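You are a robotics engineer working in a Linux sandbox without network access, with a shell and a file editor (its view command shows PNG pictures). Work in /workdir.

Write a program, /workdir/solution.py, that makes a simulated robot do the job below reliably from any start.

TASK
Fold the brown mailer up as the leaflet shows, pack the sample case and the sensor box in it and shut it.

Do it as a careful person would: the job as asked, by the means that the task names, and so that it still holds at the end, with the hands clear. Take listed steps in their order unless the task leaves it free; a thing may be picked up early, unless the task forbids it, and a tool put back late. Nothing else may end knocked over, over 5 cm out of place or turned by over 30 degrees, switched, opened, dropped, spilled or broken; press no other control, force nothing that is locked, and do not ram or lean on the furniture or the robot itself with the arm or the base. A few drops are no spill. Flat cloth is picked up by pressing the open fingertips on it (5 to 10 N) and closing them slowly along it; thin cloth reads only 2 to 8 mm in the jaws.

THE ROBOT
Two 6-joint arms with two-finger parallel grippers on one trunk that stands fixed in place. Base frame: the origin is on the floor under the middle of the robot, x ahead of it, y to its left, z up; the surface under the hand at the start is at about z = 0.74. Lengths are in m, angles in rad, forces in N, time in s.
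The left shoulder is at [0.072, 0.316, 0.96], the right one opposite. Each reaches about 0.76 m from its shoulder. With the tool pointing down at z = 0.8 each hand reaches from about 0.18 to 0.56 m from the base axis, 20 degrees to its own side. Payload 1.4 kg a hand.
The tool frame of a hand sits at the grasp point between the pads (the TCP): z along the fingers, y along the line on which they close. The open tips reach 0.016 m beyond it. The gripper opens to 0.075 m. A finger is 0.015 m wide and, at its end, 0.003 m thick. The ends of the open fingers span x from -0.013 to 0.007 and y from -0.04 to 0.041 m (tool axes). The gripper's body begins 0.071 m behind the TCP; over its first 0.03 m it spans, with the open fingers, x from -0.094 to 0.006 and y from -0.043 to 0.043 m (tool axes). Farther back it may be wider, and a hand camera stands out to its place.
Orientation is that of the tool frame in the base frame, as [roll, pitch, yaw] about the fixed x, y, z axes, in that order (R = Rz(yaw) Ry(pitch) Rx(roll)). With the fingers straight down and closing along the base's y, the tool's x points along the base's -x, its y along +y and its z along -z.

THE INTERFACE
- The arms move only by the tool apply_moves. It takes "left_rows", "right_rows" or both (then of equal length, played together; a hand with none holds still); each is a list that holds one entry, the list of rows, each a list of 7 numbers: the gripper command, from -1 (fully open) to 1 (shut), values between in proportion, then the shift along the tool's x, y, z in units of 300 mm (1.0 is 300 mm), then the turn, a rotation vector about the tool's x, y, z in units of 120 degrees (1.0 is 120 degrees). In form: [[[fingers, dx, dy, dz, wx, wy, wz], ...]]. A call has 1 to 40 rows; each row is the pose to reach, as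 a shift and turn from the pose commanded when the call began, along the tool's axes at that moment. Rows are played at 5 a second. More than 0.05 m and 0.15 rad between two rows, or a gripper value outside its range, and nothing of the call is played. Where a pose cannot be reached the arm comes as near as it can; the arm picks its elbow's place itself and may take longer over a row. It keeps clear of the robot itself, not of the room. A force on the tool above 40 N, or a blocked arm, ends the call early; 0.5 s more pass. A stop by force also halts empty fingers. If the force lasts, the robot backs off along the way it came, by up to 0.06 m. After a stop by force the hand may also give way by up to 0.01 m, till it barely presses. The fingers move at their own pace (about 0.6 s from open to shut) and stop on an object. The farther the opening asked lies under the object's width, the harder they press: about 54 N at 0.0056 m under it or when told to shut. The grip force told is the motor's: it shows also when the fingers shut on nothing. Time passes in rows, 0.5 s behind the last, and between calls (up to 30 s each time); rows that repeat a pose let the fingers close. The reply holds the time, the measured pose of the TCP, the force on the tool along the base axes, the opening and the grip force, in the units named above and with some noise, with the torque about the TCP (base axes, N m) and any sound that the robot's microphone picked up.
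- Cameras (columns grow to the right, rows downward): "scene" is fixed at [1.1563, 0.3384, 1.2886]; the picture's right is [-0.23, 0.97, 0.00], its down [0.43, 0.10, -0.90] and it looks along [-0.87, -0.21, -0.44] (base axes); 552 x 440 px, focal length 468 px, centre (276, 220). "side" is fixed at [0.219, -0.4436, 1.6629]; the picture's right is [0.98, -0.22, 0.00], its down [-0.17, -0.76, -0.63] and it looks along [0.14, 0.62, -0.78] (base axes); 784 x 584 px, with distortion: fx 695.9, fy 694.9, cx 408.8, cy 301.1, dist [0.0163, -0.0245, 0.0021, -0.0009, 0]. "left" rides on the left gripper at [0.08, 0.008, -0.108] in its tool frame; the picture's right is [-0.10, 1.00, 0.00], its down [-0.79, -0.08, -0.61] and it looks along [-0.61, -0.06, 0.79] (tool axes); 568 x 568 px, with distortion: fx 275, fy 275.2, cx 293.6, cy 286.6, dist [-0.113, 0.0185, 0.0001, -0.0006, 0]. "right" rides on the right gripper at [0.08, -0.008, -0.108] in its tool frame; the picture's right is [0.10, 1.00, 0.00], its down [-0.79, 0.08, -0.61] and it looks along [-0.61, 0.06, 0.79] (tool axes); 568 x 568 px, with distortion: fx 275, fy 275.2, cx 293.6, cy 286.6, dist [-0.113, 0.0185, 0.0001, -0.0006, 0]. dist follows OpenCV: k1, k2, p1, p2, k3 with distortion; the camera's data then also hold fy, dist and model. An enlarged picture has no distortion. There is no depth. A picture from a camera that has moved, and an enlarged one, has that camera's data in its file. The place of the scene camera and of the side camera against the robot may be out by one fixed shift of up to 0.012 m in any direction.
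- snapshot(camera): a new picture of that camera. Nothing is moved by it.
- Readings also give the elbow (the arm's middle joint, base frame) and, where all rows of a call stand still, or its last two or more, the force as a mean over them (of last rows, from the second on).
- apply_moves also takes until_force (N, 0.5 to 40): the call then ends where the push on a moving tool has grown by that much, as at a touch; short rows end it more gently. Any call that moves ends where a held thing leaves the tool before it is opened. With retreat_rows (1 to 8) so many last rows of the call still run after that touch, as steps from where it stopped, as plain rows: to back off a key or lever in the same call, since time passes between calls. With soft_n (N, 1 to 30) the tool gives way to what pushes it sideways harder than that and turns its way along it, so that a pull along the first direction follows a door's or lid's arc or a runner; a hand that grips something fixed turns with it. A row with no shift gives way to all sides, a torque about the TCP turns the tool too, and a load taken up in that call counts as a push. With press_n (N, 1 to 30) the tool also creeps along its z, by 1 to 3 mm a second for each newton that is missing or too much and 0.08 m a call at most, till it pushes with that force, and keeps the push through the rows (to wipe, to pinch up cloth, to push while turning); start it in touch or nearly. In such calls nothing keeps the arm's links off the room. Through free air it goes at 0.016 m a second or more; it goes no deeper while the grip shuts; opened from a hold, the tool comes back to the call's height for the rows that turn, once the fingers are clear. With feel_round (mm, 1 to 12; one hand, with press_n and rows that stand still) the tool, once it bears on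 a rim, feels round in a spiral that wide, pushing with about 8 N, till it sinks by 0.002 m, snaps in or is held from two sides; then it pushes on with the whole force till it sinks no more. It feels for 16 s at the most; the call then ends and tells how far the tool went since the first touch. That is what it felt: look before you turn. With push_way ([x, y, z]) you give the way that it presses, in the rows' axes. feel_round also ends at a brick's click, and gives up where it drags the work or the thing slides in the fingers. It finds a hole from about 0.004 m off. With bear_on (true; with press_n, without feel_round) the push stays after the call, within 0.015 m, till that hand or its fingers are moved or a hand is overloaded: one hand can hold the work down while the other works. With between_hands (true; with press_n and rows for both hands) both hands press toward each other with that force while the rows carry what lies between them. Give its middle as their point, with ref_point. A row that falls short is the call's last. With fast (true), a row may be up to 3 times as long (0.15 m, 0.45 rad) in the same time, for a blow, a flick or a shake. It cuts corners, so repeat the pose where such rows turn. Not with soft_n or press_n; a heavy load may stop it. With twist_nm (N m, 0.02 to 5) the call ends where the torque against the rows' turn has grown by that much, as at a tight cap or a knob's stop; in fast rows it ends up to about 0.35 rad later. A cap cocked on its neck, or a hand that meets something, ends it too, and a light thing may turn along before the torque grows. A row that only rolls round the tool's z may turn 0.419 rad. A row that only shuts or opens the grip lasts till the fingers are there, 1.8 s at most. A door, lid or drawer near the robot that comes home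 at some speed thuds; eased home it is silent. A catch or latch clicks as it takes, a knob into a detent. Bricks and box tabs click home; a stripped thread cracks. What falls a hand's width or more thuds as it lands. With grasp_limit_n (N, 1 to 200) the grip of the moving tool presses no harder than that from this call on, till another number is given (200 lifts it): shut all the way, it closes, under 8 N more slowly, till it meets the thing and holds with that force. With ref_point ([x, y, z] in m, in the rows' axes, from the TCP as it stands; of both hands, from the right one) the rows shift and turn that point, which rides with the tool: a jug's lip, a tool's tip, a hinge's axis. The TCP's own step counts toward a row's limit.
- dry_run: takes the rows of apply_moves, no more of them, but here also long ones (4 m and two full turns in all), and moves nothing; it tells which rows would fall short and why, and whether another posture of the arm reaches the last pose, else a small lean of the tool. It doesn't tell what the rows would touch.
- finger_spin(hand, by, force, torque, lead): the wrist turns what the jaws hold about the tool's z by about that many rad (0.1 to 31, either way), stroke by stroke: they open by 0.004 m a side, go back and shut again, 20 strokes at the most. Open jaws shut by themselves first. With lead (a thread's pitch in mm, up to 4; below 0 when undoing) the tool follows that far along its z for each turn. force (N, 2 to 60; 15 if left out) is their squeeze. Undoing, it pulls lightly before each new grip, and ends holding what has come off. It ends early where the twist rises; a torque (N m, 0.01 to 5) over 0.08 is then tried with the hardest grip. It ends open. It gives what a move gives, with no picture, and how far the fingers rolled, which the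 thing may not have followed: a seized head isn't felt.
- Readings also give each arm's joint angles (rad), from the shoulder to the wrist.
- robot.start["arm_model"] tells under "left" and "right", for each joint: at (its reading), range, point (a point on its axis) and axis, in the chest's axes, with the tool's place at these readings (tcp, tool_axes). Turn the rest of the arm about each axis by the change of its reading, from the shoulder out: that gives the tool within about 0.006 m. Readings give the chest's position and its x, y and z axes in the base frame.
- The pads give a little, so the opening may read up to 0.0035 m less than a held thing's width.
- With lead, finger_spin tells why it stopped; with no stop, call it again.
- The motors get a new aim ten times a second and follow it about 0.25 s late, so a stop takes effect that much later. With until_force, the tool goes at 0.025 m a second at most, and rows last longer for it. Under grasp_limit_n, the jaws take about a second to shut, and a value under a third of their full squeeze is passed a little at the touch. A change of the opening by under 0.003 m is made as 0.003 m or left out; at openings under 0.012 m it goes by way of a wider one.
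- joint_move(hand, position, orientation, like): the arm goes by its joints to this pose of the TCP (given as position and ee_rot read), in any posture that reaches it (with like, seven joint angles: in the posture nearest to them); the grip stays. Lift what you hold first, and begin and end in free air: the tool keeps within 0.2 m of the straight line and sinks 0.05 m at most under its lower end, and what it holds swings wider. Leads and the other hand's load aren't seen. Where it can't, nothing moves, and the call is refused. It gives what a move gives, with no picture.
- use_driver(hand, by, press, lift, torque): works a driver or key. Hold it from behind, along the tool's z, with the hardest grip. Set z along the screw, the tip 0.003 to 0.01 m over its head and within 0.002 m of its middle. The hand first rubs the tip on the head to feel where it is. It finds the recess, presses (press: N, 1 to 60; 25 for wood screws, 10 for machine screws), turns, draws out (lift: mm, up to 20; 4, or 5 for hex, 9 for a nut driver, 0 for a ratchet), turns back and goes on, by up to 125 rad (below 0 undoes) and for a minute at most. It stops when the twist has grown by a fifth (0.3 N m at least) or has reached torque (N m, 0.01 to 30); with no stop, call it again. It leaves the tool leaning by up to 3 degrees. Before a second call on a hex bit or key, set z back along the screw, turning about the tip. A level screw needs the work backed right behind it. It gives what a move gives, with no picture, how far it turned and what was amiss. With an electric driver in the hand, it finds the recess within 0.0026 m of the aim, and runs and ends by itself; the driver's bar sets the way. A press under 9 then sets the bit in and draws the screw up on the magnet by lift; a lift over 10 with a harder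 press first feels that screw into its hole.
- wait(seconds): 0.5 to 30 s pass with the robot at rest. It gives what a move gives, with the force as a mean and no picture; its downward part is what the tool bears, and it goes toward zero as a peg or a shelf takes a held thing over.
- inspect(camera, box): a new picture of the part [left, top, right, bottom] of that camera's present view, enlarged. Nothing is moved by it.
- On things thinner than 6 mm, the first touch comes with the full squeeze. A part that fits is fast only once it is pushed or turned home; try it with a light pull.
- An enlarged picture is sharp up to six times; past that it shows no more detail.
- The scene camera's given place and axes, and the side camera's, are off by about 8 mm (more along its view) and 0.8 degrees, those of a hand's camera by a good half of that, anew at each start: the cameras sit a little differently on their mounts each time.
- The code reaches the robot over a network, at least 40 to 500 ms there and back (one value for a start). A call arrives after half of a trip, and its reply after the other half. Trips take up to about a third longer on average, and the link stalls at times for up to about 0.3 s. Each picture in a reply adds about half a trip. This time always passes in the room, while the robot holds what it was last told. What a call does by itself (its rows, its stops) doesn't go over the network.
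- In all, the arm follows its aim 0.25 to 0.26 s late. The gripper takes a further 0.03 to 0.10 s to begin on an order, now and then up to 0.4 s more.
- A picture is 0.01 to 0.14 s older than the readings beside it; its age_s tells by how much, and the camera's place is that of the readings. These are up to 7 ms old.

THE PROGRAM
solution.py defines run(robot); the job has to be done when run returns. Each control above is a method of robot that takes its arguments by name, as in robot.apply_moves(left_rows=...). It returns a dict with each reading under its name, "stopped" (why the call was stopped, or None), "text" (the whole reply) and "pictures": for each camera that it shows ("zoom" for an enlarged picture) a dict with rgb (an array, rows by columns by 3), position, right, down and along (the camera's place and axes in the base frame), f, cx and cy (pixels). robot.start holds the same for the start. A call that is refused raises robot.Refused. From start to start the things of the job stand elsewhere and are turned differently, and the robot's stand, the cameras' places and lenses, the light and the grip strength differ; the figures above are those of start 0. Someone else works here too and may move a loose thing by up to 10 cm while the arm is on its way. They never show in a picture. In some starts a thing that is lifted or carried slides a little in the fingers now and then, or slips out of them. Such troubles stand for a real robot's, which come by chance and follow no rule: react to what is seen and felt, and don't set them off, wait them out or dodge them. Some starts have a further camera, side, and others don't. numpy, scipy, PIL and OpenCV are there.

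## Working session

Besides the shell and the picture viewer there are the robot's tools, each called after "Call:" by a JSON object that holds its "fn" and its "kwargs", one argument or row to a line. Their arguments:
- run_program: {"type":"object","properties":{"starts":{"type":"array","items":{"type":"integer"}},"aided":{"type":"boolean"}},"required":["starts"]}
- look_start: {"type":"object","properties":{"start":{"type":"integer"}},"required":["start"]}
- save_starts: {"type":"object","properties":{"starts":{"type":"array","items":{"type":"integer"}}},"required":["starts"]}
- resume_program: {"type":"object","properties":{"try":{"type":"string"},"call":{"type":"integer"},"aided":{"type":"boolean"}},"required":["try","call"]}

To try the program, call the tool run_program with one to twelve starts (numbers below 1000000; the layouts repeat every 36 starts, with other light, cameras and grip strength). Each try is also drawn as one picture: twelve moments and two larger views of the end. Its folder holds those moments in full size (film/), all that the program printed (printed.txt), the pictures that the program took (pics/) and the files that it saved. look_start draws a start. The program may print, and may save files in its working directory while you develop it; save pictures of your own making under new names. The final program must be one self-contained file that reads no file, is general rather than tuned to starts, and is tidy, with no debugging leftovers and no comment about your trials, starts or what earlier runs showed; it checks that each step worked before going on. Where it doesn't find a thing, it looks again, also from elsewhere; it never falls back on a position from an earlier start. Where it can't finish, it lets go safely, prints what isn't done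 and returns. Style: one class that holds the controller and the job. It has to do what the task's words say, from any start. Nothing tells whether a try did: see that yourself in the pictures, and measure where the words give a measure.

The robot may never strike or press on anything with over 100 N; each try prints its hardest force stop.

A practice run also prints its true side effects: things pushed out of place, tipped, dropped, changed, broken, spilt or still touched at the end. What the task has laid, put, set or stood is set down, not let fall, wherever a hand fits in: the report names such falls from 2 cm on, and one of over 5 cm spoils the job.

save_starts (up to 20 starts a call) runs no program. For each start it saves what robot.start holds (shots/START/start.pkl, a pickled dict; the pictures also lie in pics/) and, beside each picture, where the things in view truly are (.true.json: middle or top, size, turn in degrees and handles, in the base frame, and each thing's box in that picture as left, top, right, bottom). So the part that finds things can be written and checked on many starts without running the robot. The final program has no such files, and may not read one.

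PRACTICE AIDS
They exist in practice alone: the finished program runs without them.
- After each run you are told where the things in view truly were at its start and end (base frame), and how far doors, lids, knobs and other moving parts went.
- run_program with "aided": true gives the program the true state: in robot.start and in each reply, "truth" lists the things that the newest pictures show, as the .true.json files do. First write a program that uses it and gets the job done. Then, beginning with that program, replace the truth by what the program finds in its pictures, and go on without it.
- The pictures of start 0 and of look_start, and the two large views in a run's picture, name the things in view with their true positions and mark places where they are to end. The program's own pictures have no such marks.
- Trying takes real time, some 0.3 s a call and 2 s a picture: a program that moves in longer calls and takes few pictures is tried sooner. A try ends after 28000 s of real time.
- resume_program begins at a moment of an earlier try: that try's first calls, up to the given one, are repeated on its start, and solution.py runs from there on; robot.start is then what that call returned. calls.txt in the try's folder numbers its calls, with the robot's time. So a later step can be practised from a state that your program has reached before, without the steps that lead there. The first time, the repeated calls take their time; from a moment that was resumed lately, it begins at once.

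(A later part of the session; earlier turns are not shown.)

```bash
cd /workdir; cat src/c_ctl.py
```

```text
# ---------------------------------------------------------------- the robot at work

FLAWS = {RIGHT: slice(0, 34), LEFT: slice(34, 68)}
SCENE = slice(68, 68 + SCENE_SIZE)
TOWARD_ROBOT = -Y
NO_PUSH = np.zeros(3)
NUDGED, SHOVED = np.array([4, 4, 1.5]), np.array([20, 20, 5])


class Packer:
    """Drives the two arms, tracks the mailer through the hand cameras and does the job."""

    def __init__(self, robot):
        self.robot, self.reply = robot, robot.start
        self.state = np.r_[FLAW_MEAN, FLAW_MEAN, np.zeros(SCENE_SIZE)]
        self.cov = np.diag(np.r_[FLAW_SPREAD, FLAW_SPREAD, np.full(SCENE_SIZE, 0.01)] ** 2)
        self.sent = {s: self.read_pose(s) for s in SIDES}
        self.mount = {s: np.linalg.inv(self.sent[s]) @ mounted(self.reply['pictures'][NAME[s]]) for s in SIDES}
        self.joints = {s: self.read_joints(s) for s in SIDES}
        self.gap = {s: self.read_gap(s) for s in SIDES}
        self.heading = {s: np.zeros(6) for s in SIDES}
        self.push = {s: NO_PUSH for s in SIDES}
        self.adrift, self.grey, self.heard = set(), {}, ''
        for item in ITEMS:
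            self.forget(item)

    # ------------------------------------------------------------ readings and what is believed

    def read_pose(self, s):
        roll, pitch, yaw = self.reply[NAME[s] + '_ee_rot']
        return pose(spin(yaw * Z) @ spin(pitch * Y) @ spin(roll * X),
                    1000 * np.array(self.reply[NAME[s] + '_position']) - TABLE * Z)

    def read_joints(self, s):
        return np.delete(self.reply[NAME[s] + '_joint angles'], 2)

    def read_gap(self, s):
        return 1000 * self.reply[NAME[s] + '_finger_gap']

    def stance(self, s):
        """An arm's joint readings, the way that they last went, and the hand's push."""
        q = self.read_joints(s)
        return q, np.tanh((inverse(s, self.sent[s]) - q) / 0.004), self.push[s]

    def tool(self, s):
        """Where the tool is."""
        return actual(s, self.state[FLAWS[s]], *self.stance(s))

    def aim(self, s):
        """Where the tool is meant to be."""
        return actual(s, self.state[FLAWS[s]], self.joints[s], self.heading[s], self.push[s])

    def camera(self, picture, flaws=None):
        """Where the camera was when it took a picture."""
        s = picture['hand']
        flaws = self.state[FLAWS[s]] if flaws is None else flaws
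        return actual(s, flaws, *picture['stance']) @ stepped(self.mount[s], flaws[28:])

    @property
    def scene(self):
        return self.state[SCENE]

    @property
    def box(self):
        return planar(*self.scene[:3])

    def value(self, name):
        return self.scene[SLOT[name]].copy()

    def believe(self, name, value, spread):
        """Start afresh on a hinge angle or a thing's place."""
        index = np.atleast_1d(np.arange(len(self.state))[SCENE][SLOT[name]])
        self.cov[index] = self.cov[:, index] = 0
        self.state[index], self.cov[index, index] = value, np.square(spread)

    def doubt(self, name, spread):
        index = np.arange(len(self.state))[SCENE][SLOT[name]]
        self.cov[index, index] += np.square(spread)

    def expect(self, angles, spread=7):
        for name, angle in angles.items():
            self.believe(name, angle, spread)

    def forget(self, item):
        self.believe(item, (-2000, 0, 0, -2000), 0.01)

    # ------------------------------------------------------------ moving

    def posture(self, s, T, heading=np.zeros(6), push=NO_PUSH):
        """The joint readings at which the tool truly has pose T."""
        asked = T
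        for _ in range(2):
            q = inverse(s, asked)
            asked = forward(s, q)[0] @ np.linalg.inv(actual(s, self.state[FLAWS[s]], q, heading, push)) @ T
        return inverse(s, asked)

    def room(self, s, q, gap):
        """Least room between an arm at joint angles q and the robot or the table."""
        arm = balls(s, q, gap)
        return min(from_body(s, arm), from_arm(arm, balls(-s, self.joints[-s], self.gap[-s])))

    def reachable(self, s, T, gap, slack=0.04):
        q = self.posture(s, T)
        return leeway(q) > slack and self.room(s, q, gap) > 14

    def spare(self, ways):
        """Least room that the hands have at their waypoints: to the joints' limits, the robot and each other."""
        arms, least = {s: [] for s in SIDES}, np.inf
        for s, way in ways.items():
            for T, gap in way:
                q = self.posture(s, T)
                arms[s].append(balls(s, q, gap))
                least = min(least, 300 * leeway(q), from_body(s, arms[s][-1]))
                if least < 0:
                    return least
        return min([least, *itertools.starmap(from_arm, itertools.product(*arms.values()))])

    def choose(self, variants, ways, enough=24):
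        """The first variant whose waypoints have room enough, else the roomiest, else None."""
        best, most = None, 6
        for variant in variants:
            spare = self.spare(ways(variant))
            if spare > most:
                best, most = variant, spare
            if most > enough:
                break
        self.note('choose',most) if most<15 and best is not None and self.tell else 0
        return best

    def headroom(self, s, q, gap):
        """Least room between an arm and anything known."""
        arm = balls(s, q, gap)
        arm[:, :3] = carried(actual(s, self.state[FLAWS[s]], q, np.zeros(6), NO_PUSH) @ np.linalg.inv(forward(s, q)[0]),
                             arm[:, :3])
        return min(self.room(s, q, gap), (arm[:, 2] - arm[:, 3]).min(), from_things(arm, placed(self.scene)).min())

    def move(self, ways, push=None, step=20, turn=5, hold=1, **options):
        """Lead the hands through their waypoints (tool pose, gap), `step` mm and `turn` degrees a row at most.

        The joints are soft, so each row is sent ahead of its pose by the joints' friction and by
        what makes the hand push with the force (N, in the mailer's axes) given for it.
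        """
        count, here = max(map(len, ways.values())), {s: self.aim(s) for s in ways}
        paths = {s: [] for s in ways}
        for k in range(count):
            goals = {s: way[min(k, len(way) - 1)] for s, way in ways.items()}
            legs = {s: between(here[s], goals[s][0]) for s in ways}
            n = int(max(max(np.linalg.norm(d[:3]) / step, np.degrees(np.linalg.norm(d[3:])) / turn)
                        for d in legs.values())) + 1
            for s, (T, gap) in goals.items():
                paths[s] += [(stepped(here[s], legs[s] * j / n), gap) for j in range(1, n + 1)]
                here[s] = T
        rows = {s: [] for s in ways}
        for s, path in paths.items():
            before = self.push[s]
            after = self.box[:3, :3] @ push[s] if push and push.get(s) is not None else before
            for k, (T, gap) in enumerate(path + path[-1:] * hold):
                self.push[s] = before + (after - before) * min(1, (k + 1) / min(3, len(path) + hold))
                q = np.clip(self.posture(s, T, self.heading[s], self.push[s]), JOINT_LOW + 0.01, JOINT_HIGH - 0.01)
                self.heading[s] = np.clip(self.heading[s] + (q - self.joints[s]) / 0.004, -1, 1)
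                self.joints[s] = q
                nominal, points, axes = forward(s, q)
                q = q + self.heading[s] * FRICTION + torques(points, axes, nominal[:3, 3], self.push[s]) / STIFFNESS
                rows[s].append((forward(s, np.clip(q, JOINT_LOW + 0.008, JOINT_HIGH - 0.008))[0], gap))
        self.play(rows, options)

    def play(self, rows, options):
        """Send poses as rows, split as the robot asks, and go on where a call ends because the fingers came off."""
        rows = {s: list(way) for s, way in rows.items()}
        while rows[min(rows)]:
            here, batch, done = dict(self.sent), {s: [] for s in rows}, []
            for k in range(len(rows[min(rows)])):
                legs = {s: between(here[s], way[k][0]) for s, way in rows.items()}
                n = int(max(max(np.linalg.norm(d[:3]) / 48, np.linalg.norm(d[3:]) / 0.145) for d in legs.values())) + 1
                if len(done) + n > 40:
                    break
                done += [k] * (n - 1) + [k + 1]
                for s, way in rows.items():
                    for j in range(1, n + 1):
                        d = between(self.sent[s], stepped(here[s], legs[s] * j / n))
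                        batch[s].append(np.r_[1 - 2 * way[k][1] / OPEN, d[:3] / 300, d[3:] / np.radians(120)].tolist())
                    here[s] = way[k][0]
            self.reply = self.robot.apply_moves(**{NAME[s] + '_rows': [batch[s]] for s in rows}, **options)
            text, stopped = self.reply['text'], self.reply['stopped']
            self.heard += ''.join(re.findall('heard:.*', text))
            row = re.search(r'stopped in row (\d+)', text)
            played = max(1, done[min(int(row[1]), len(done)) - 1]) if stopped and row else done[-1]
            for s, way in rows.items():
                self.sent[s], self.gap[s] = self.read_pose(s) if stopped else here[s], way[played - 1][1]
                del way[:min(played, len(way) - 1) if stopped else played]
                if f'{NAME[s]} hand out of reach' in text:
                    self.adrift.add(s)
            if stopped and 'left the tool' not in text:
                for s in rows:
                    self.joints[s], self.push[s] = self.read_joints(s), NO_PUSH
                self.adrift.update(rows)
                raise RuntimeError('a hand met something: ' + str(stopped))

    def go(self, s, *way, push=None, **options):
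        self.move({s: way}, {s: push}, **options)

    def at(self, point, R, gap, tip=TIP):
        """The waypoint that has the tool's point `tip` at a point of the mailer's frame, with the tool's axes R."""
        return self.box @ pose(R, np.asarray(point, float) - R @ tip), gap

    def pinching(self, panel, angles, point, way, camera, gap=0, back=0):
        """The waypoint with the fingertips either side of a point of a panel, the fingers along `way` in its plane."""
        T = folded(panel, angles)
        R = T[:3, :3] @ frame((*way, 0), (*camera, 0))
        return self.at(carried(T, (*point, CARD / 2)) - back * R[:, 2], R, gap)

    def by(self, s, shift=(0, 0, 0), gap=None, back=0):
        """The waypoint that is shifted from the present one in the mailer's axes, and drawn back along the fingers."""
        T = pose(p=self.box[:3, :3] @ shift) @ self.aim(s) @ pose(p=-back * Z)
        return T, self.gap[s] if gap is None else gap

    def press(self, s, push, hold=3):
        self.go(s, self.by(s), push=push, hold=hold)

    def grip(self, s, gap, hold=3, push=None, **options):
        self.go(s, self.by(s, gap=gap), push=push, hold=hold, **options)

    def route(self, s, goal, gap):
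        """Joint angles along the roomiest short way to a posture, and the room that it lacks."""
        start, wide = self.joints[s], max(gap, self.gap[s])
        wanted = min(18, self.headroom(s, start, wide) - 2, self.headroom(s, goal, wide) - 2)
        rest = self.posture(s, self.rest(s)[0])

        def raised(q, height):
            return np.clip(inverse(s, pose(p=height * Z) @ forward(s, q)[0]), JOINT_LOW + 0.03, JOINT_HIGH - 0.03)

        tried = []
        for vias in ([], [raised(start, 50)], [raised(goal, 50)], [raised(start, 60), raised(goal, 60)],
                     [raised(start, 130), raised(goal, 130)], [rest], [raised(start, 70), rest, raised(goal, 70)]):
            stops = [start, *vias, goal]
            path = [q for a, b in zip(stops[:-1], stops[1:])
                    for q in np.linspace(a, b, int(abs((b - a) * [15, 15, 15, 11, 11, 9]).max()) + 2)[1:]]
            tried.append((path, max(0, wanted - min(self.headroom(s, q, wide) for q in path))))
            if not tried[-1][1]:
                break
        return min(tried, key=lambda entry: entry[1])

    def travel(self, s, waypoint, *then, step=45, **options):
        """Go through free air to a waypoint, and straight on through any further ones."""
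        T, gap = waypoint
        path, _ = self.route(s, np.clip(self.posture(s, T), JOINT_LOW + 0.01, JOINT_HIGH - 0.01), gap)
        way = [(actual(s, self.state[FLAWS[s]], q, np.zeros(6), NO_PUSH), gap) for q in path[:-1]]
        self.go(s, *way, waypoint, *then, push=NO_PUSH, step=step, turn=8, **options)

    def approach(self, goals):
        """Take both hands through free air to their waypoints, one after the other."""
        def room(s):
            return self.room(s, self.posture(s, goals[s][0]), goals[s][1])

        first = max(SIDES, key=room)
        if room(first) < 20:
            self.retire(-first)
        for s in (first, -first):
            self.travel(s, goals[s])

    def viewpoint(self, s, eye, target, roll=0, gap=OPEN):
        """The waypoint at which the hand's camera is at `eye` and has `target` in the free part of its picture."""
        sight = np.subtract(target, eye)
        R = frame(sight, about(Z, roll) @ ((SHOULDER[s] - eye) * [1, 1, 0])) @ about(Y, 12)
        return pose(R, eye - R @ self.mount[s][:3, 3]), gap

    def rest(self, s, gap=OPEN):
        return self.viewpoint(s, np.array([290, -330 * s, 330]), (390, -190 * s, 0), gap=gap)

    def retire(self, s):
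        """Take a hand out of the way; if the robot has lost track of its aim, set that anew."""
        self.travel(s, self.rest(s, self.gap[s]))
        if s in self.adrift:
            R, p = self.sent[s][:3, :3], self.sent[s][:3, 3]
            angles = [np.arctan2(R[2, 1], R[2, 2]), -np.arcsin(R[2, 0]), np.arctan2(R[1, 0], R[0, 0])]
            self.reply = self.robot.joint_move(hand=NAME[s], position=((p + TABLE * Z) / 1000).tolist(),
                                               orientation=[float(a) for a in angles])
            self.adrift.remove(s)

    # ------------------------------------------------------------ looking

    def shoot(self, s):
        """A picture from a hand's camera, with the arms masked out."""
        picture = dict(self.robot.snapshot(camera=NAME[s])['pictures'][NAME[s]], hand=s, stance=self.stance(s))
        if s not in self.grey:
            light = picture['rgb'][::3, ::3].reshape(-1, 3) + 40.0
            self.grey[s] = np.median(np.log(light[:, :2] / light[:, 1:]), 0).astype('f4')
        arms = []
        for t in SIDES:
            arms.append(balls(t, self.read_joints(t), self.read_gap(t)))
            arms[-1][:, :3] = carried(self.tool(t) @ np.linalg.inv(self.read_pose(t)), arms[-1][:, :3])
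        develop(picture, self.camera(picture), np.vstack([*arms, BEAM_BALLS]), self.grey[s])
        colours(picture, self.camera(picture))
        return picture

    def views(self, pictures):
        return [(picture, self.camera(picture)) for picture in pictures]

    def sensitivity(self, s, measure):
        """How a measure, given as a function of one arm's flaws, changes with the whole state."""
        flaws, slope = self.state[FLAWS[s]], np.zeros((len(measure(self.state[FLAWS[s]])), len(self.state)))
        slope[:, FLAWS[s]] = np.transpose([(measure(flaws + d) - measure(flaws - d)) / (2 * d.sum())
                                           for d in np.diag(FLAW_SPREAD / 10)])
        return slope

    def look(self, s, *guesses, picture=None):
        """Fit the scene to a new picture, starting from each guess at some angles, and take up what it tells.

        Gives for each body the share of its edges found, or None where too little of it was in view.
        """
        picture = picture or self.shoot(s)
        camera = self.camera(picture)
        slope = np.vstack([self.sensitivity(s, lambda flaws: between(camera, self.camera(picture, flaws))),
                           np.eye(len(self.state))[SCENE]])
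        wobble = np.r_[[0.8] * 3, [0.004] * 3, np.zeros(SCENE_SIZE)] * (1 + np.linalg.norm(picture['stance'][2]) / 8)
        doubt, fits = slope @ self.cov @ slope.T + np.diag(wobble ** 2), []
        for guess, moved in itertools.product(guesses or [{}], (False, True)):
            scene, wider = self.scene.copy(), doubt.copy()
            wider[6:9, 6:9] += moved * np.diag(np.square(SHOVED))
            for name, value in guess.items():
                scene[SLOT[name]] = value
            score, *result = fit(picture, camera, scene, wider)
            fits.append((score - moved * (4 + 0.1 * abs(score)), moved, scene, wider, *result))
        _, moved, scene, doubt, change, left, shown, quality = max(fits, key=lambda entry: entry[0])
        found = shown @ quality / max(shown.sum(), 1)
        if found > 0.45:
            self.doubt('mailer', moved * SHOVED)
            gain = self.cov @ np.linalg.solve(doubt, slope).T
            self.state[SCENE] = scene
            self.state += gain @ change
            self.cov -= gain @ (doubt - left) @ gain.T
            self.cov = (self.cov + self.cov.T) / 2
        seen = {name: share if amount > 6 and found > 0.45 else None for name, amount, share in zip(BODIES, shown, quality)}
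        seen['mailer'] = shown[:len(PANELS)] @ quality[:len(PANELS)] / max(shown[:len(PANELS)].sum(), 40)
        return seen

    def find_fingertips(self, s, picture):
        """Learn how the camera sits on the hand from where the open fingertips show."""
        found = 0
        for finger in SIDES:
            tip = np.array([[6, finger * (self.read_gap(s) / 2 + 1.2), 15.7]])

            def pixel(flaws):
                return pixels(picture, stepped(self.mount[s], flaws[28:]), tip)[0]

            expected = pixel(self.state[FLAWS[s]])
            seen = apex(picture, expected)
            if seen is not None:
                slope = self.sensitivity(s, pixel)
                spread = slope @ self.cov @ slope.T + 0.7 ** 2 * np.eye(2)
                if (seen - expected) @ np.linalg.solve(spread, seen - expected) < 25:
                    gain = self.cov @ np.linalg.solve(spread, slope).T
                    self.state += gain @ (seen - expected)
                    self.cov -= gain @ spread @ gain.T
                    found += 1
        return found
```

```bash
cd /workdir; cat src/d_job.py src/e_fold.py
```

```text
    # ------------------------------------------------------------ finding things

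    def attempt(self, what, act, tries=3):
        """Do a step, and after a mishap let go, find the mailer again and repeat it."""
        for _ in range(tries):
            try:
                return act()
            except RuntimeError as mishap:
                print(f'{what}: {mishap}')
                self.let_go()
                self.find_mailer()
        raise RuntimeError('could not ' + what)

    def let_go(self):
        """Open the fingers a little, draw both hands back and take them out of the way."""
        for s in SIDES:
            if self.headroom(s, self.joints[s], self.gap[s]) < 25:
                self.grip(s, max(self.gap[s], min(self.read_gap(s) + 14, OPEN)), push=NO_PUSH, grasp_limit_n=200)
                self.go(s, self.by(s, (0, 0, 15), back=50))
        for s in sorted(SIDES, key=lambda t: self.route(t, self.posture(t, self.rest(t)[0]), self.gap[t])[1]):
            self.retire(s)

    def overview(self, sides=SIDES, aside=0):
        """Pictures of the whole table."""
        pictures = []
        for s in sides:
            for eye, target, roll in (((330, -400, 380), (470, -500, 0), -40), ((270, -300, 380), (380, -350, 0), 40),
                                      ((330, -200, 380), (470, 100, 0), 40), ((330, -200, 380), (470, -50, 0), -40)):
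                eye, target = np.multiply(eye, (1, s, 1)), np.multiply(target, (1, s, 1))
                self.travel(s, self.viewpoint(s, eye - aside * (X / 2 + Z), target, s * roll))
                pictures.append(self.shoot(s))
            self.retire(s)
        return pictures

    def search(self, thing, pictures, middle, spread):
        return hunt(self.views(pictures), marks(thing, self.scene), middle, spread, self.table if thing in ITEMS else None)

    def sight(self, s, *guesses, picture=None):
        """Look, and insist that the mailer is seen."""
        seen = self.look(s, *guesses, picture=picture)
        if seen['mailer'] < 0.5:
            raise RuntimeError('the mailer is not where it was')
        return seen

    def find_mailer(self):
        """With the hands at rest, find where the mailer has got to and how it is folded."""
        self.doubt('mailer', NUDGED)
        for aside in (None, 0, 60):
            if aside is not None:
                place, _ = self.search('mailer', self.overview(aside=aside), self.value('mailer'), (160, 160, 60))
                self.believe('mailer', place, (10, 10, 3))
            if min([self.look(s)['mailer'] for s in SIDES]) > 0.55:
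                return
        raise RuntimeError('cannot find the mailer')

    def survey(self):
        """Find the flat blank, the items, and the free part of the table."""
        self.let_go()
        pictures = [picture for s in SIDES for picture in self.find_blank(s)]
        self.table = table_map(self.views(pictures), self.box)
        x, y, _ = TABLE_CELLS.transpose(2, 0, 1)
        self.depth = min(x[(self.table < 8) & (abs(y) < 150) & (x > 600)], default=900) + 4
        self.note('depth',self.depth)
        for item in ITEMS:
            self.find_item(item, pictures)

    def find_blank(self, s):
        """Find the flat blank with a hand whose flaws are not known yet, and learn them roughly."""
        for aside in (0, 40, 80):
            pictures, state, cov = self.overview([s], aside), self.state.copy(), self.cov.copy()
            place, score = self.search('blank', pictures, (420, 50, 0), (260, 400, 180))
            self.note('blank',place,score)
            self.believe('mailer', place, (30, 30, 5))
            pictures.sort(key=lambda picture: -shade(self.views([picture]), 'card', carried(self.box, OUTLINE))[1].sum())
            if min([self.look(s, picture=picture)['mailer'] for picture in pictures][:2]) > 0.6:
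                self.attempt('measure the hands against the blank', lambda: self.calibrate(s, 3))
                return pictures
            self.state, self.cov = state, cov
        raise RuntimeError('cannot find the mailer')

    def calibrate(self, s, count):
        """Look at the flat blank in varied postures, to learn where the hand and its camera truly are."""
        rng, middle, offers = np.random.default_rng(0), carried(self.box, (0, 60, 0)), []
        for _ in range(3000):
            R = lean(np.r_[polar(rng.uniform(0, 360)), 0], rng.uniform(-35, 5), -s * rng.uniform(-10, 40))
            sight = R @ unit(TIP - self.mount[s][:3, 3] + 15 * X)
            T = pose(R, middle - sight * rng.uniform(230, 330) - R @ self.mount[s][:3, 3])
            q = self.posture(s, T)
            if len(offers) < 50 and leeway(q) > 0.08 and self.headroom(s, q, OPEN) > 30:
                offers.append((T, q))
            if len(offers) == 50:
                break
        chosen, tips = offers[:1], 0
        while chosen and len(chosen) < count:
            chosen.append(max(offers, key=lambda offer: min(np.linalg.norm(offer[1] - q) for _, q in chosen)))
        while chosen:
            T, _ = chosen.pop(int(np.argmin([abs(q - self.joints[s]).max() for _, q in chosen])))
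            self.travel(s, (T, OPEN))
            picture = self.shoot(s)
            tips += self.find_fingertips(s, picture)
            if self.look(s, picture=picture)['mailer'] < 0.5:
                raise RuntimeError('the mailer is not where it was')
        self.retire(s)
        if tips < 2:
            raise RuntimeError('the fingertips did not show')

    def find_item(self, item, pictures=()):
        for aside in (None, 0, 40, 80)[not pictures:]:
            pictures = pictures if aside is None else self.overview(aside=aside)
            place, score = self.search(item, pictures, (480, 50, 0), (350, 680, 180))
            self.note(item,place,score)
            if score > 0.55:
                return self.believe(item, (*place, 0), (6, 6, 6, 0.01))
        raise RuntimeError('cannot find the ' + item)

    # ------------------------------------------------------------ handling the items

    def grasps(self, item):
        """Ways to take an item across its width, as hand and tool pose in the item's frame, the upright first."""
        ways = grid(SIDES, SIDES, (0, 12, -12, 24, -24, 36, -36), (0, 6, -6, 12, -12), (0, 15, -15, 30, -30))
        for s, flip, along, across, offset in sorted(ways, key=lambda w: abs(w[2:]) @ (1, 3, 0.7)):
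            R = lean(flip * X, along, across)
            low = (ITEMS[item][1] / 2 + 10) * abs(R[2, 1]) + 6 * abs(R[2, 0])
            yield int(s), pose(R, np.array([offset, 0, max(5, 2 + low)]) - R @ TIP)

    def grasp(self, item, upright=False):
        """The best grasp within reach for an item where it lies, or None."""
        place = planar(*self.value(item))
        for s, hold in self.grasps(item):
            if upright and hold[2, 2] > -0.999:
                return None
            if all(self.reachable(s, pose(p=z * Z) @ place @ hold, OPEN) for z in (0, 45)):
                return s, hold
        return None

    def pick(self, item, upright=False):
        """Take an item off the table; gives the hand and the tool's pose in the item's frame."""
        for _ in range(6):
            way = self.grasp(item, upright) or self.grasp(item)
            if way is None:
                raise RuntimeError(f'the {item} is out of reach')
            (s, hold), before = way, self.value(item)
            if self.headroom(-s, self.joints[-s], self.gap[-s]) < 60:
                self.retire(-s)
            self.travel(s, (pose(p=45 * Z) @ planar(*before) @ hold, OPEN))
            self.doubt(item, (5, 5, 4, 0))
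            if (self.look(s)[item] or 0) < 0.6:
                place, score = self.search(item, [self.shoot(s)], before[:3], (130, 130, 180))
                self.note(item,'near',place,score)
                self.believe(item, (*place, 0), (6, 6, 6, 0.01)) if score > 0.55 else self.find_item(item)
            elif np.linalg.norm(self.value(item) - before) < 12:
                T = planar(*self.value(item)) @ hold
                self.go(s, (pose(p=28 * Z) @ T, OPEN), (T, OPEN), step=7, hold=2)
                self.grip(s, 0, hold=6, grasp_limit_n=12)
                self.rep(s,'grasp')
                if self.holds(s, item):
                    self.forget(item)
                    return s, hold
                self.grip(s, OPEN, grasp_limit_n=200)
                self.go(s, self.by(s, (0, 0, 45)))
        raise RuntimeError('cannot grasp the ' + item)

    def holds(self, s, item):
        return abs(self.read_gap(s) - ITEMS[item][1]) < 6

    def carry(self, s, item, *way, **options):
        self.go(s, *[(T, 0) for T in way], **options)
        if not self.holds(s, item):
            self.grip(s, OPEN, grasp_limit_n=200)
            self.go(s, self.by(s, (0, 0, 60)))
            self.retire(s)
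            self.find_item(item)
            raise RuntimeError(f'the {item} slipped out')

    def slide_plan(self, goal):
        """Poses of the blank on its way to a goal; a long turn is made where the table has most room."""
        now = self.value('mailer')
        turn = wrapped(goal[2] - now[2])
        start, end = (carried(planar(*place), PIVOT)[:2] for place in (now, goal))
        stops = [np.r_[start, now[2]], np.r_[end, now[2] + turn]]
        if abs(turn) > 35:
            middle = min(end[0], self.depth - 295), end[1]
            first = min(np.linalg.norm(middle - start) / 5, abs(turn) - 30) * np.sign(turn)
            stops[1:1] = np.r_[middle, now[2] + first], np.r_[middle, now[2] + turn - 25 * np.sign(turn)]
        path = [stops[0], *[p for a, b in zip(stops[:-1], stops[1:])
                            for p in np.linspace(a, b, int(abs((b - a) / (25, 25, 7)).max()) + 2)[1:]]]
        return [planar(*place) @ pose(p=-PIVOT) for place in path]

    def clear_away(self, item):
        """Set an item down out of the blank's way, where it can be taken with an upright hand."""
        outline = np.vstack([OUTLINE, grid((-200, 200), (-95, 95), [0])])
        swept = np.vstack([carried(T, outline)[:, :2] for T in self.slide_plan((self.flat_x, 0, -90))]
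                          + [grid(range(260, 500, 20), (-265, 265))])

        def spare(place):
            corners = carried(planar(*place), grid((-1, 0, 1), (-1, 1), [0]) * ITEMS[item] / 2)[:, :2]
            return np.linalg.norm(swept[:, None] - corners, axis=2).min(), sample(self.table, table_cell(corners)).min()

        if spare(self.value(item))[0] > 35 and self.grasp(item, upright=True):
            return
        s, hold = self.pick(item)
        here = self.aim(s)
        places = grid(range(240, 600, 20), -s * np.arange(240, 560, 15), range(0, 360, 30))
        room = np.array([spare(place) for place in places])
        far = np.linalg.norm(places[:, :2] - SHOULDER[s][:2], axis=1)
        merit = np.minimum(np.minimum(room[:, 0], 3 * room[:, 1] - 30), 65) - np.maximum(far - 420, 0) / 2
        turned = abs(wrapped(places[:, 2] - np.degrees(np.arctan2(*(here @ np.linalg.inv(hold))[1::-1, 0]))))
        merit -= np.linalg.norm(places[:, :2] - here[:2, 3], axis=1) / 40 + turned / 30
        for place in places[np.argsort(-merit)]:
            T = planar(*place) @ hold
            way = [pose(p=30 * Z) @ stepped(here, between(here, T) * k) for k in (0, 0.33, 0.67, 1)]
            if all(self.reachable(s, P, 50) for P in [T] + way[1:]):
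                break
        self.note('park',place,*spare(place))
        self.carry(s, item, way[0], step=10)
        self.carry(s, item, *way[1:])
        self.carry(s, item, pose(p=-Z) @ T, step=5)
        self.grip(s, OPEN, grasp_limit_n=200)
        self.believe(item, (*place, 0), (6, 6, 6, 0.01))
        self.go(s, self.by(s, (0, 0, 60)))
        if (self.look(s)[item] or 0) < 0.5:
            self.find_item(item)
        self.retire(s)

    @property
    def flat_x(self):
        """How far from the robot the flat blank is worked on: its lid must stay short of what stands behind."""
        return max(np.clip(self.depth - 332, 325, 390), self.depth - 440)

    def prepare(self):
        for item in ITEMS:
            self.attempt('clear the ' + item, lambda: self.clear_away(item))


    # ------------------------------------------------------------ the flat blank

    def holder(self, s, busy, spots=((-45, 20), (-80, 0), (-80, 45), (-80, -45), (0, 0), (60, 0), (-60, 190), (60, 190))):
        """A waypoint for pressing the blank down that leaves the other hand room at its `busy` waypoints, or None."""
        def pressing(x, y, out, ahead, roll):
            point = carried(self.box, (s * x * np.sign(self.box[1, 0]), y, CARD))
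            R = lean(about(Z, s * roll) @ -X, ahead, -s * out)
            return pose(R, point + 7 * np.hypot(*R[:2, 2]) * Z - R @ TIP), 0

        def ways(waypoint):
            return {s: [waypoint, (pose(p=45 * Z) @ waypoint[0], 0)], -s: busy}

        variants = sorted(itertools.product(enumerate(spots), (20, 30, 10, 40, 0), (0, -15, 15, -30), (0, -45, 45)),
                          key=lambda v: 8 * v[0][0] + abs(v[1] - 20) + abs(v[2]) + abs(v[3]) / 3)
        return self.choose((pressing(*spot, *rest) for (_, spot), *rest in variants), ways, 30)

    def bear_down(self, s, waypoint, force):
        self.travel(s, (pose(p=25 * Z) @ waypoint[0], 0))
        self.go(s, waypoint, step=6, hold=0)
        self.press(s, -force * Z)

    def ease_off(self, s, height=45):
        if self.push[s].any():
            self.press(s, NO_PUSH, hold=2)
            self.go(s, self.by(s, height * Z), hold=0)

    def prying(self, ear, flip, lean_by):
        """Waypoints, by angle and radius about an ear's hinge, for the outer of the open fingers."""
        hinge = np.array([105 * ear[1], 92 if ear[0] == 'back ear' else -92, 0])
        out, camera = ear[1] * X, flip * TOWARD_ROBOT

        def arc(angle, radius, tilt, z=0):
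            (cos, sin), R = polar(angle), lean(camera, ear[1] * tilt, lean_by)
            point = hinge + radius * (cos * out + sin * Z) + (z + 5 * abs(R[1, 2])) * Z
            return self.at(point, R, OPEN, TIP + np.sign(R[:, 1] @ out) * OPEN / 2 * Y)

        return arc

    def plan_crease(self, ear):
        """Hand, finger arc and the other hand's hold for creasing an ear where the blank lies, or None."""
        def busy(arc):
            return [arc(0, 74, 5, 30), arc(0, 62, 5), arc(15, 87, 25), arc(0, 77, 25, 6), arc(135, 48, 25, 3)]

        place = carried(self.box, (150 * ear[1], 92 if ear[0] == 'back ear' else -92, 0))
        for s in sorted(SIDES, key=lambda t: np.linalg.norm(SHOULDER[t] - place)):
            arcs = (self.prying(ear, flip, lean_by) for lean_by in (0, 10, -10, 20, -20, 30, -30) for flip in SIDES)
            arc = self.choose(arcs, lambda arc: {s: busy(arc)})
            if arc and self.push[-s].any() and self.spare({s: busy(arc), -s: [self.by(-s)]}) > 20:
                return s, arc, self.by(-s)
            hold = arc and self.holder(-s, busy(arc))
            if hold:
                return s, arc, hold
        return None

    def crease_ear(self, ear):
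        """While one hand holds the blank down, lift an ear by its edge and bend it over till it stays up."""
        for force in (6, 8, 10):
            if self.value(ear) > 50:
                return
            plan = self.plan_crease(ear)
            if plan is None:
                raise RuntimeError('an ear is out of reach')
            (s, arc, hold), out = plan, ear[1] * X
            if not (self.push[-s].any() and np.allclose(hold[0], self.aim(-s))):
                for t in SIDES:
                    self.ease_off(t)
                self.approach({s: arc(0, 74, 5, 60), -s: (pose(p=25 * Z) @ hold[0], 0)})
                before = self.box
                self.sight(-s)
                self.bear_down(-s, (self.box @ np.linalg.inv(before) @ hold[0], 0), 28)
            self.travel(s, arc(self.value(ear) / 2, 78, 5, 30))
            self.doubt('mailer', NUDGED)
            self.sight(s)
            if self.value(ear) < 12:
                self.go(s, arc(0, 74, 5, 12), arc(0, 71, 5, -1), arc(0, 62, 5, -1), step=3, hold=0)
                self.press(s, -force * out - 2 * Z)
                self.rep(s,'edge')
                self.go(s, *[arc(a, 62, 5) for a in (12, 24, 35)], push=-force * (0.95 * out + 0.3 * Z), step=8)
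                self.rep(s,'pried')
                self.go(s, arc(35, 87, 5), push=NO_PUSH)
            self.go(s, arc(15, 87, 25), arc(0, 77, 25, 6), *[arc(a, 48, 25, 3) for a in range(0, 136, 15)], step=8)
            self.rep(s,'swept')
            self.go(s, *[arc(a, 48, 25, 3) for a in range(120, 59, -15)], arc(50, 77, 25), arc(55, 97, 15, 10), step=15)
            self.expect({ear: 66}, 8)
            self.doubt(ear[0].split()[0], 1)
            self.sight(s, {}, {ear: 30}, {ear: 5})
        if self.value(ear) < 50:
            raise RuntimeError('an ear does not stay up')

    def by_ear(self, ear, lean_by, flip=1, depth=35, along=35):
        """Waypoints, by the angles of the ear and its wall, for a hand that pinches an ear from its free end."""
        wall, s = ear[0].split()[0], ear[1]
        point = s * (105 + depth), (66.5 + along) * (1 if wall == 'back' else -1)
        way = np.array([-s, -1]) * polar(lean_by)

        def pinch(angle, wall_angle=0, gap=0, back=0):
            return self.pinching(ear, {wall: wall_angle, ear: angle}, point, way, (0, -flip), gap, back)

        return pinch

    def take(self, s, pinch, *angles):
        """Close the fingers on a panel, after a look from just short of it."""
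        self.travel(s, pinch(*angles, 56, 45))
        self.doubt('mailer', NUDGED / 2)
        self.sight(s)
        self.go(s, pinch(*angles, 56), step=10, hold=0)
        self.go(s, pinch(*angles), hold=4)
        self.rep(s,'pinch')
        if not 0.8 < self.read_gap(s) < 5:
            raise RuntimeError('the fingers missed the card')

    def haul(self, hands, poses, **options):
        """Take the mailer, which the hands pinch, through poses on the table."""
        shifts = [T @ np.linalg.inv(self.box) for T in poses]
        self.move({s: [(shift @ self.aim(s), 0) for shift in shifts] for s in hands}, **{'step': 14, 'turn': 4, **options})
        self.state[SCENE][:3] = *poses[-1][:2, 3], np.degrees(np.arctan2(*poses[-1][1::-1, 0]))
        self.doubt('mailer', NUDGED * 1.5)

    def plan_haul(self, plan):
        """The ear, hand and pinch that take the blank farthest along a plan, the ear's angle, and how far."""
        offers = []
        for ear in EARS:
            raised = self.value(ear) > 50
            if not raised and (carried(self.box, (170 * ear[1], 92 if ear[0] == 'back ear' else -92, 0))[0] < self.depth - 530
                               or self.plan_crease(ear) is None):
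                continue
            for lean_by, angle, flip, s in itertools.product((0, 15, -15, 30, -30), (85, 65, 105), SIDES, SIDES):
                pinch = self.by_ear(ear, lean_by, flip)
                way = [[pinch(angle), pinch(75, 0, 56, 45)], [pinch(angle), pinch(angle, 0, 56, 45)]]
                count = len([*itertools.takewhile(lambda T: self.spare(
                    {s: [(T @ np.linalg.inv(self.box) @ W, gap) for W, gap in way[T is not plan[0]]]}) > 15, plan)])
                offers.append((count - (not raised) * min(2, count / 3), ear, s, pinch, angle, count))
                if count == len(plan):
                    break
        if not offers or max(offer[-1] for offer in offers) < 2:
            raise RuntimeError('the blank is out of reach')
        return max(offers, key=lambda offer: offer[0])[1:]

    def place_blank(self):
        """Bring the flat blank before the robot with its lid pointing away, leading it by a raised ear."""
        goal = np.array([self.flat_x, 0, -90])
        for _ in range(10):
            miss = self.value('mailer') - goal
            if abs(miss[0]) < 7 and abs(miss[1]) < 12 and abs(wrapped(miss[2])) < 2.5:
                return
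            self.tell=False
            ear, s, pinch, angle, count = self.plan_haul(self.slide_plan(goal))
            self.tell=True; self.note('haul',ear,s,angle,count,len(self.slide_plan(goal)))
            self.crease_ear(ear)
            for t in SIDES:
                self.ease_off(t)
            self.retire(-s)
            self.take(s, pinch, 75, 0)
            self.go(s, pinch(angle), hold=0)
            self.haul([s], self.slide_plan(goal)[:count], hold=2)
            self.rep(s,'hauled')
            self.go(s, pinch(min(angle, 75)), hold=0)
            self.go(s, pinch(min(angle, 75), 0, 56), hold=3)
            self.go(s, pinch(min(angle, 75), 0, 56, 45))
            self.doubt(ear, 5)
            self.sight(s)
        raise RuntimeError('the blank does not come into place')

    def crease_ears(self):
        for ear in EARS:
            self.crease_ear(ear)
        for s in SIDES:
            self.ease_off(s)
```

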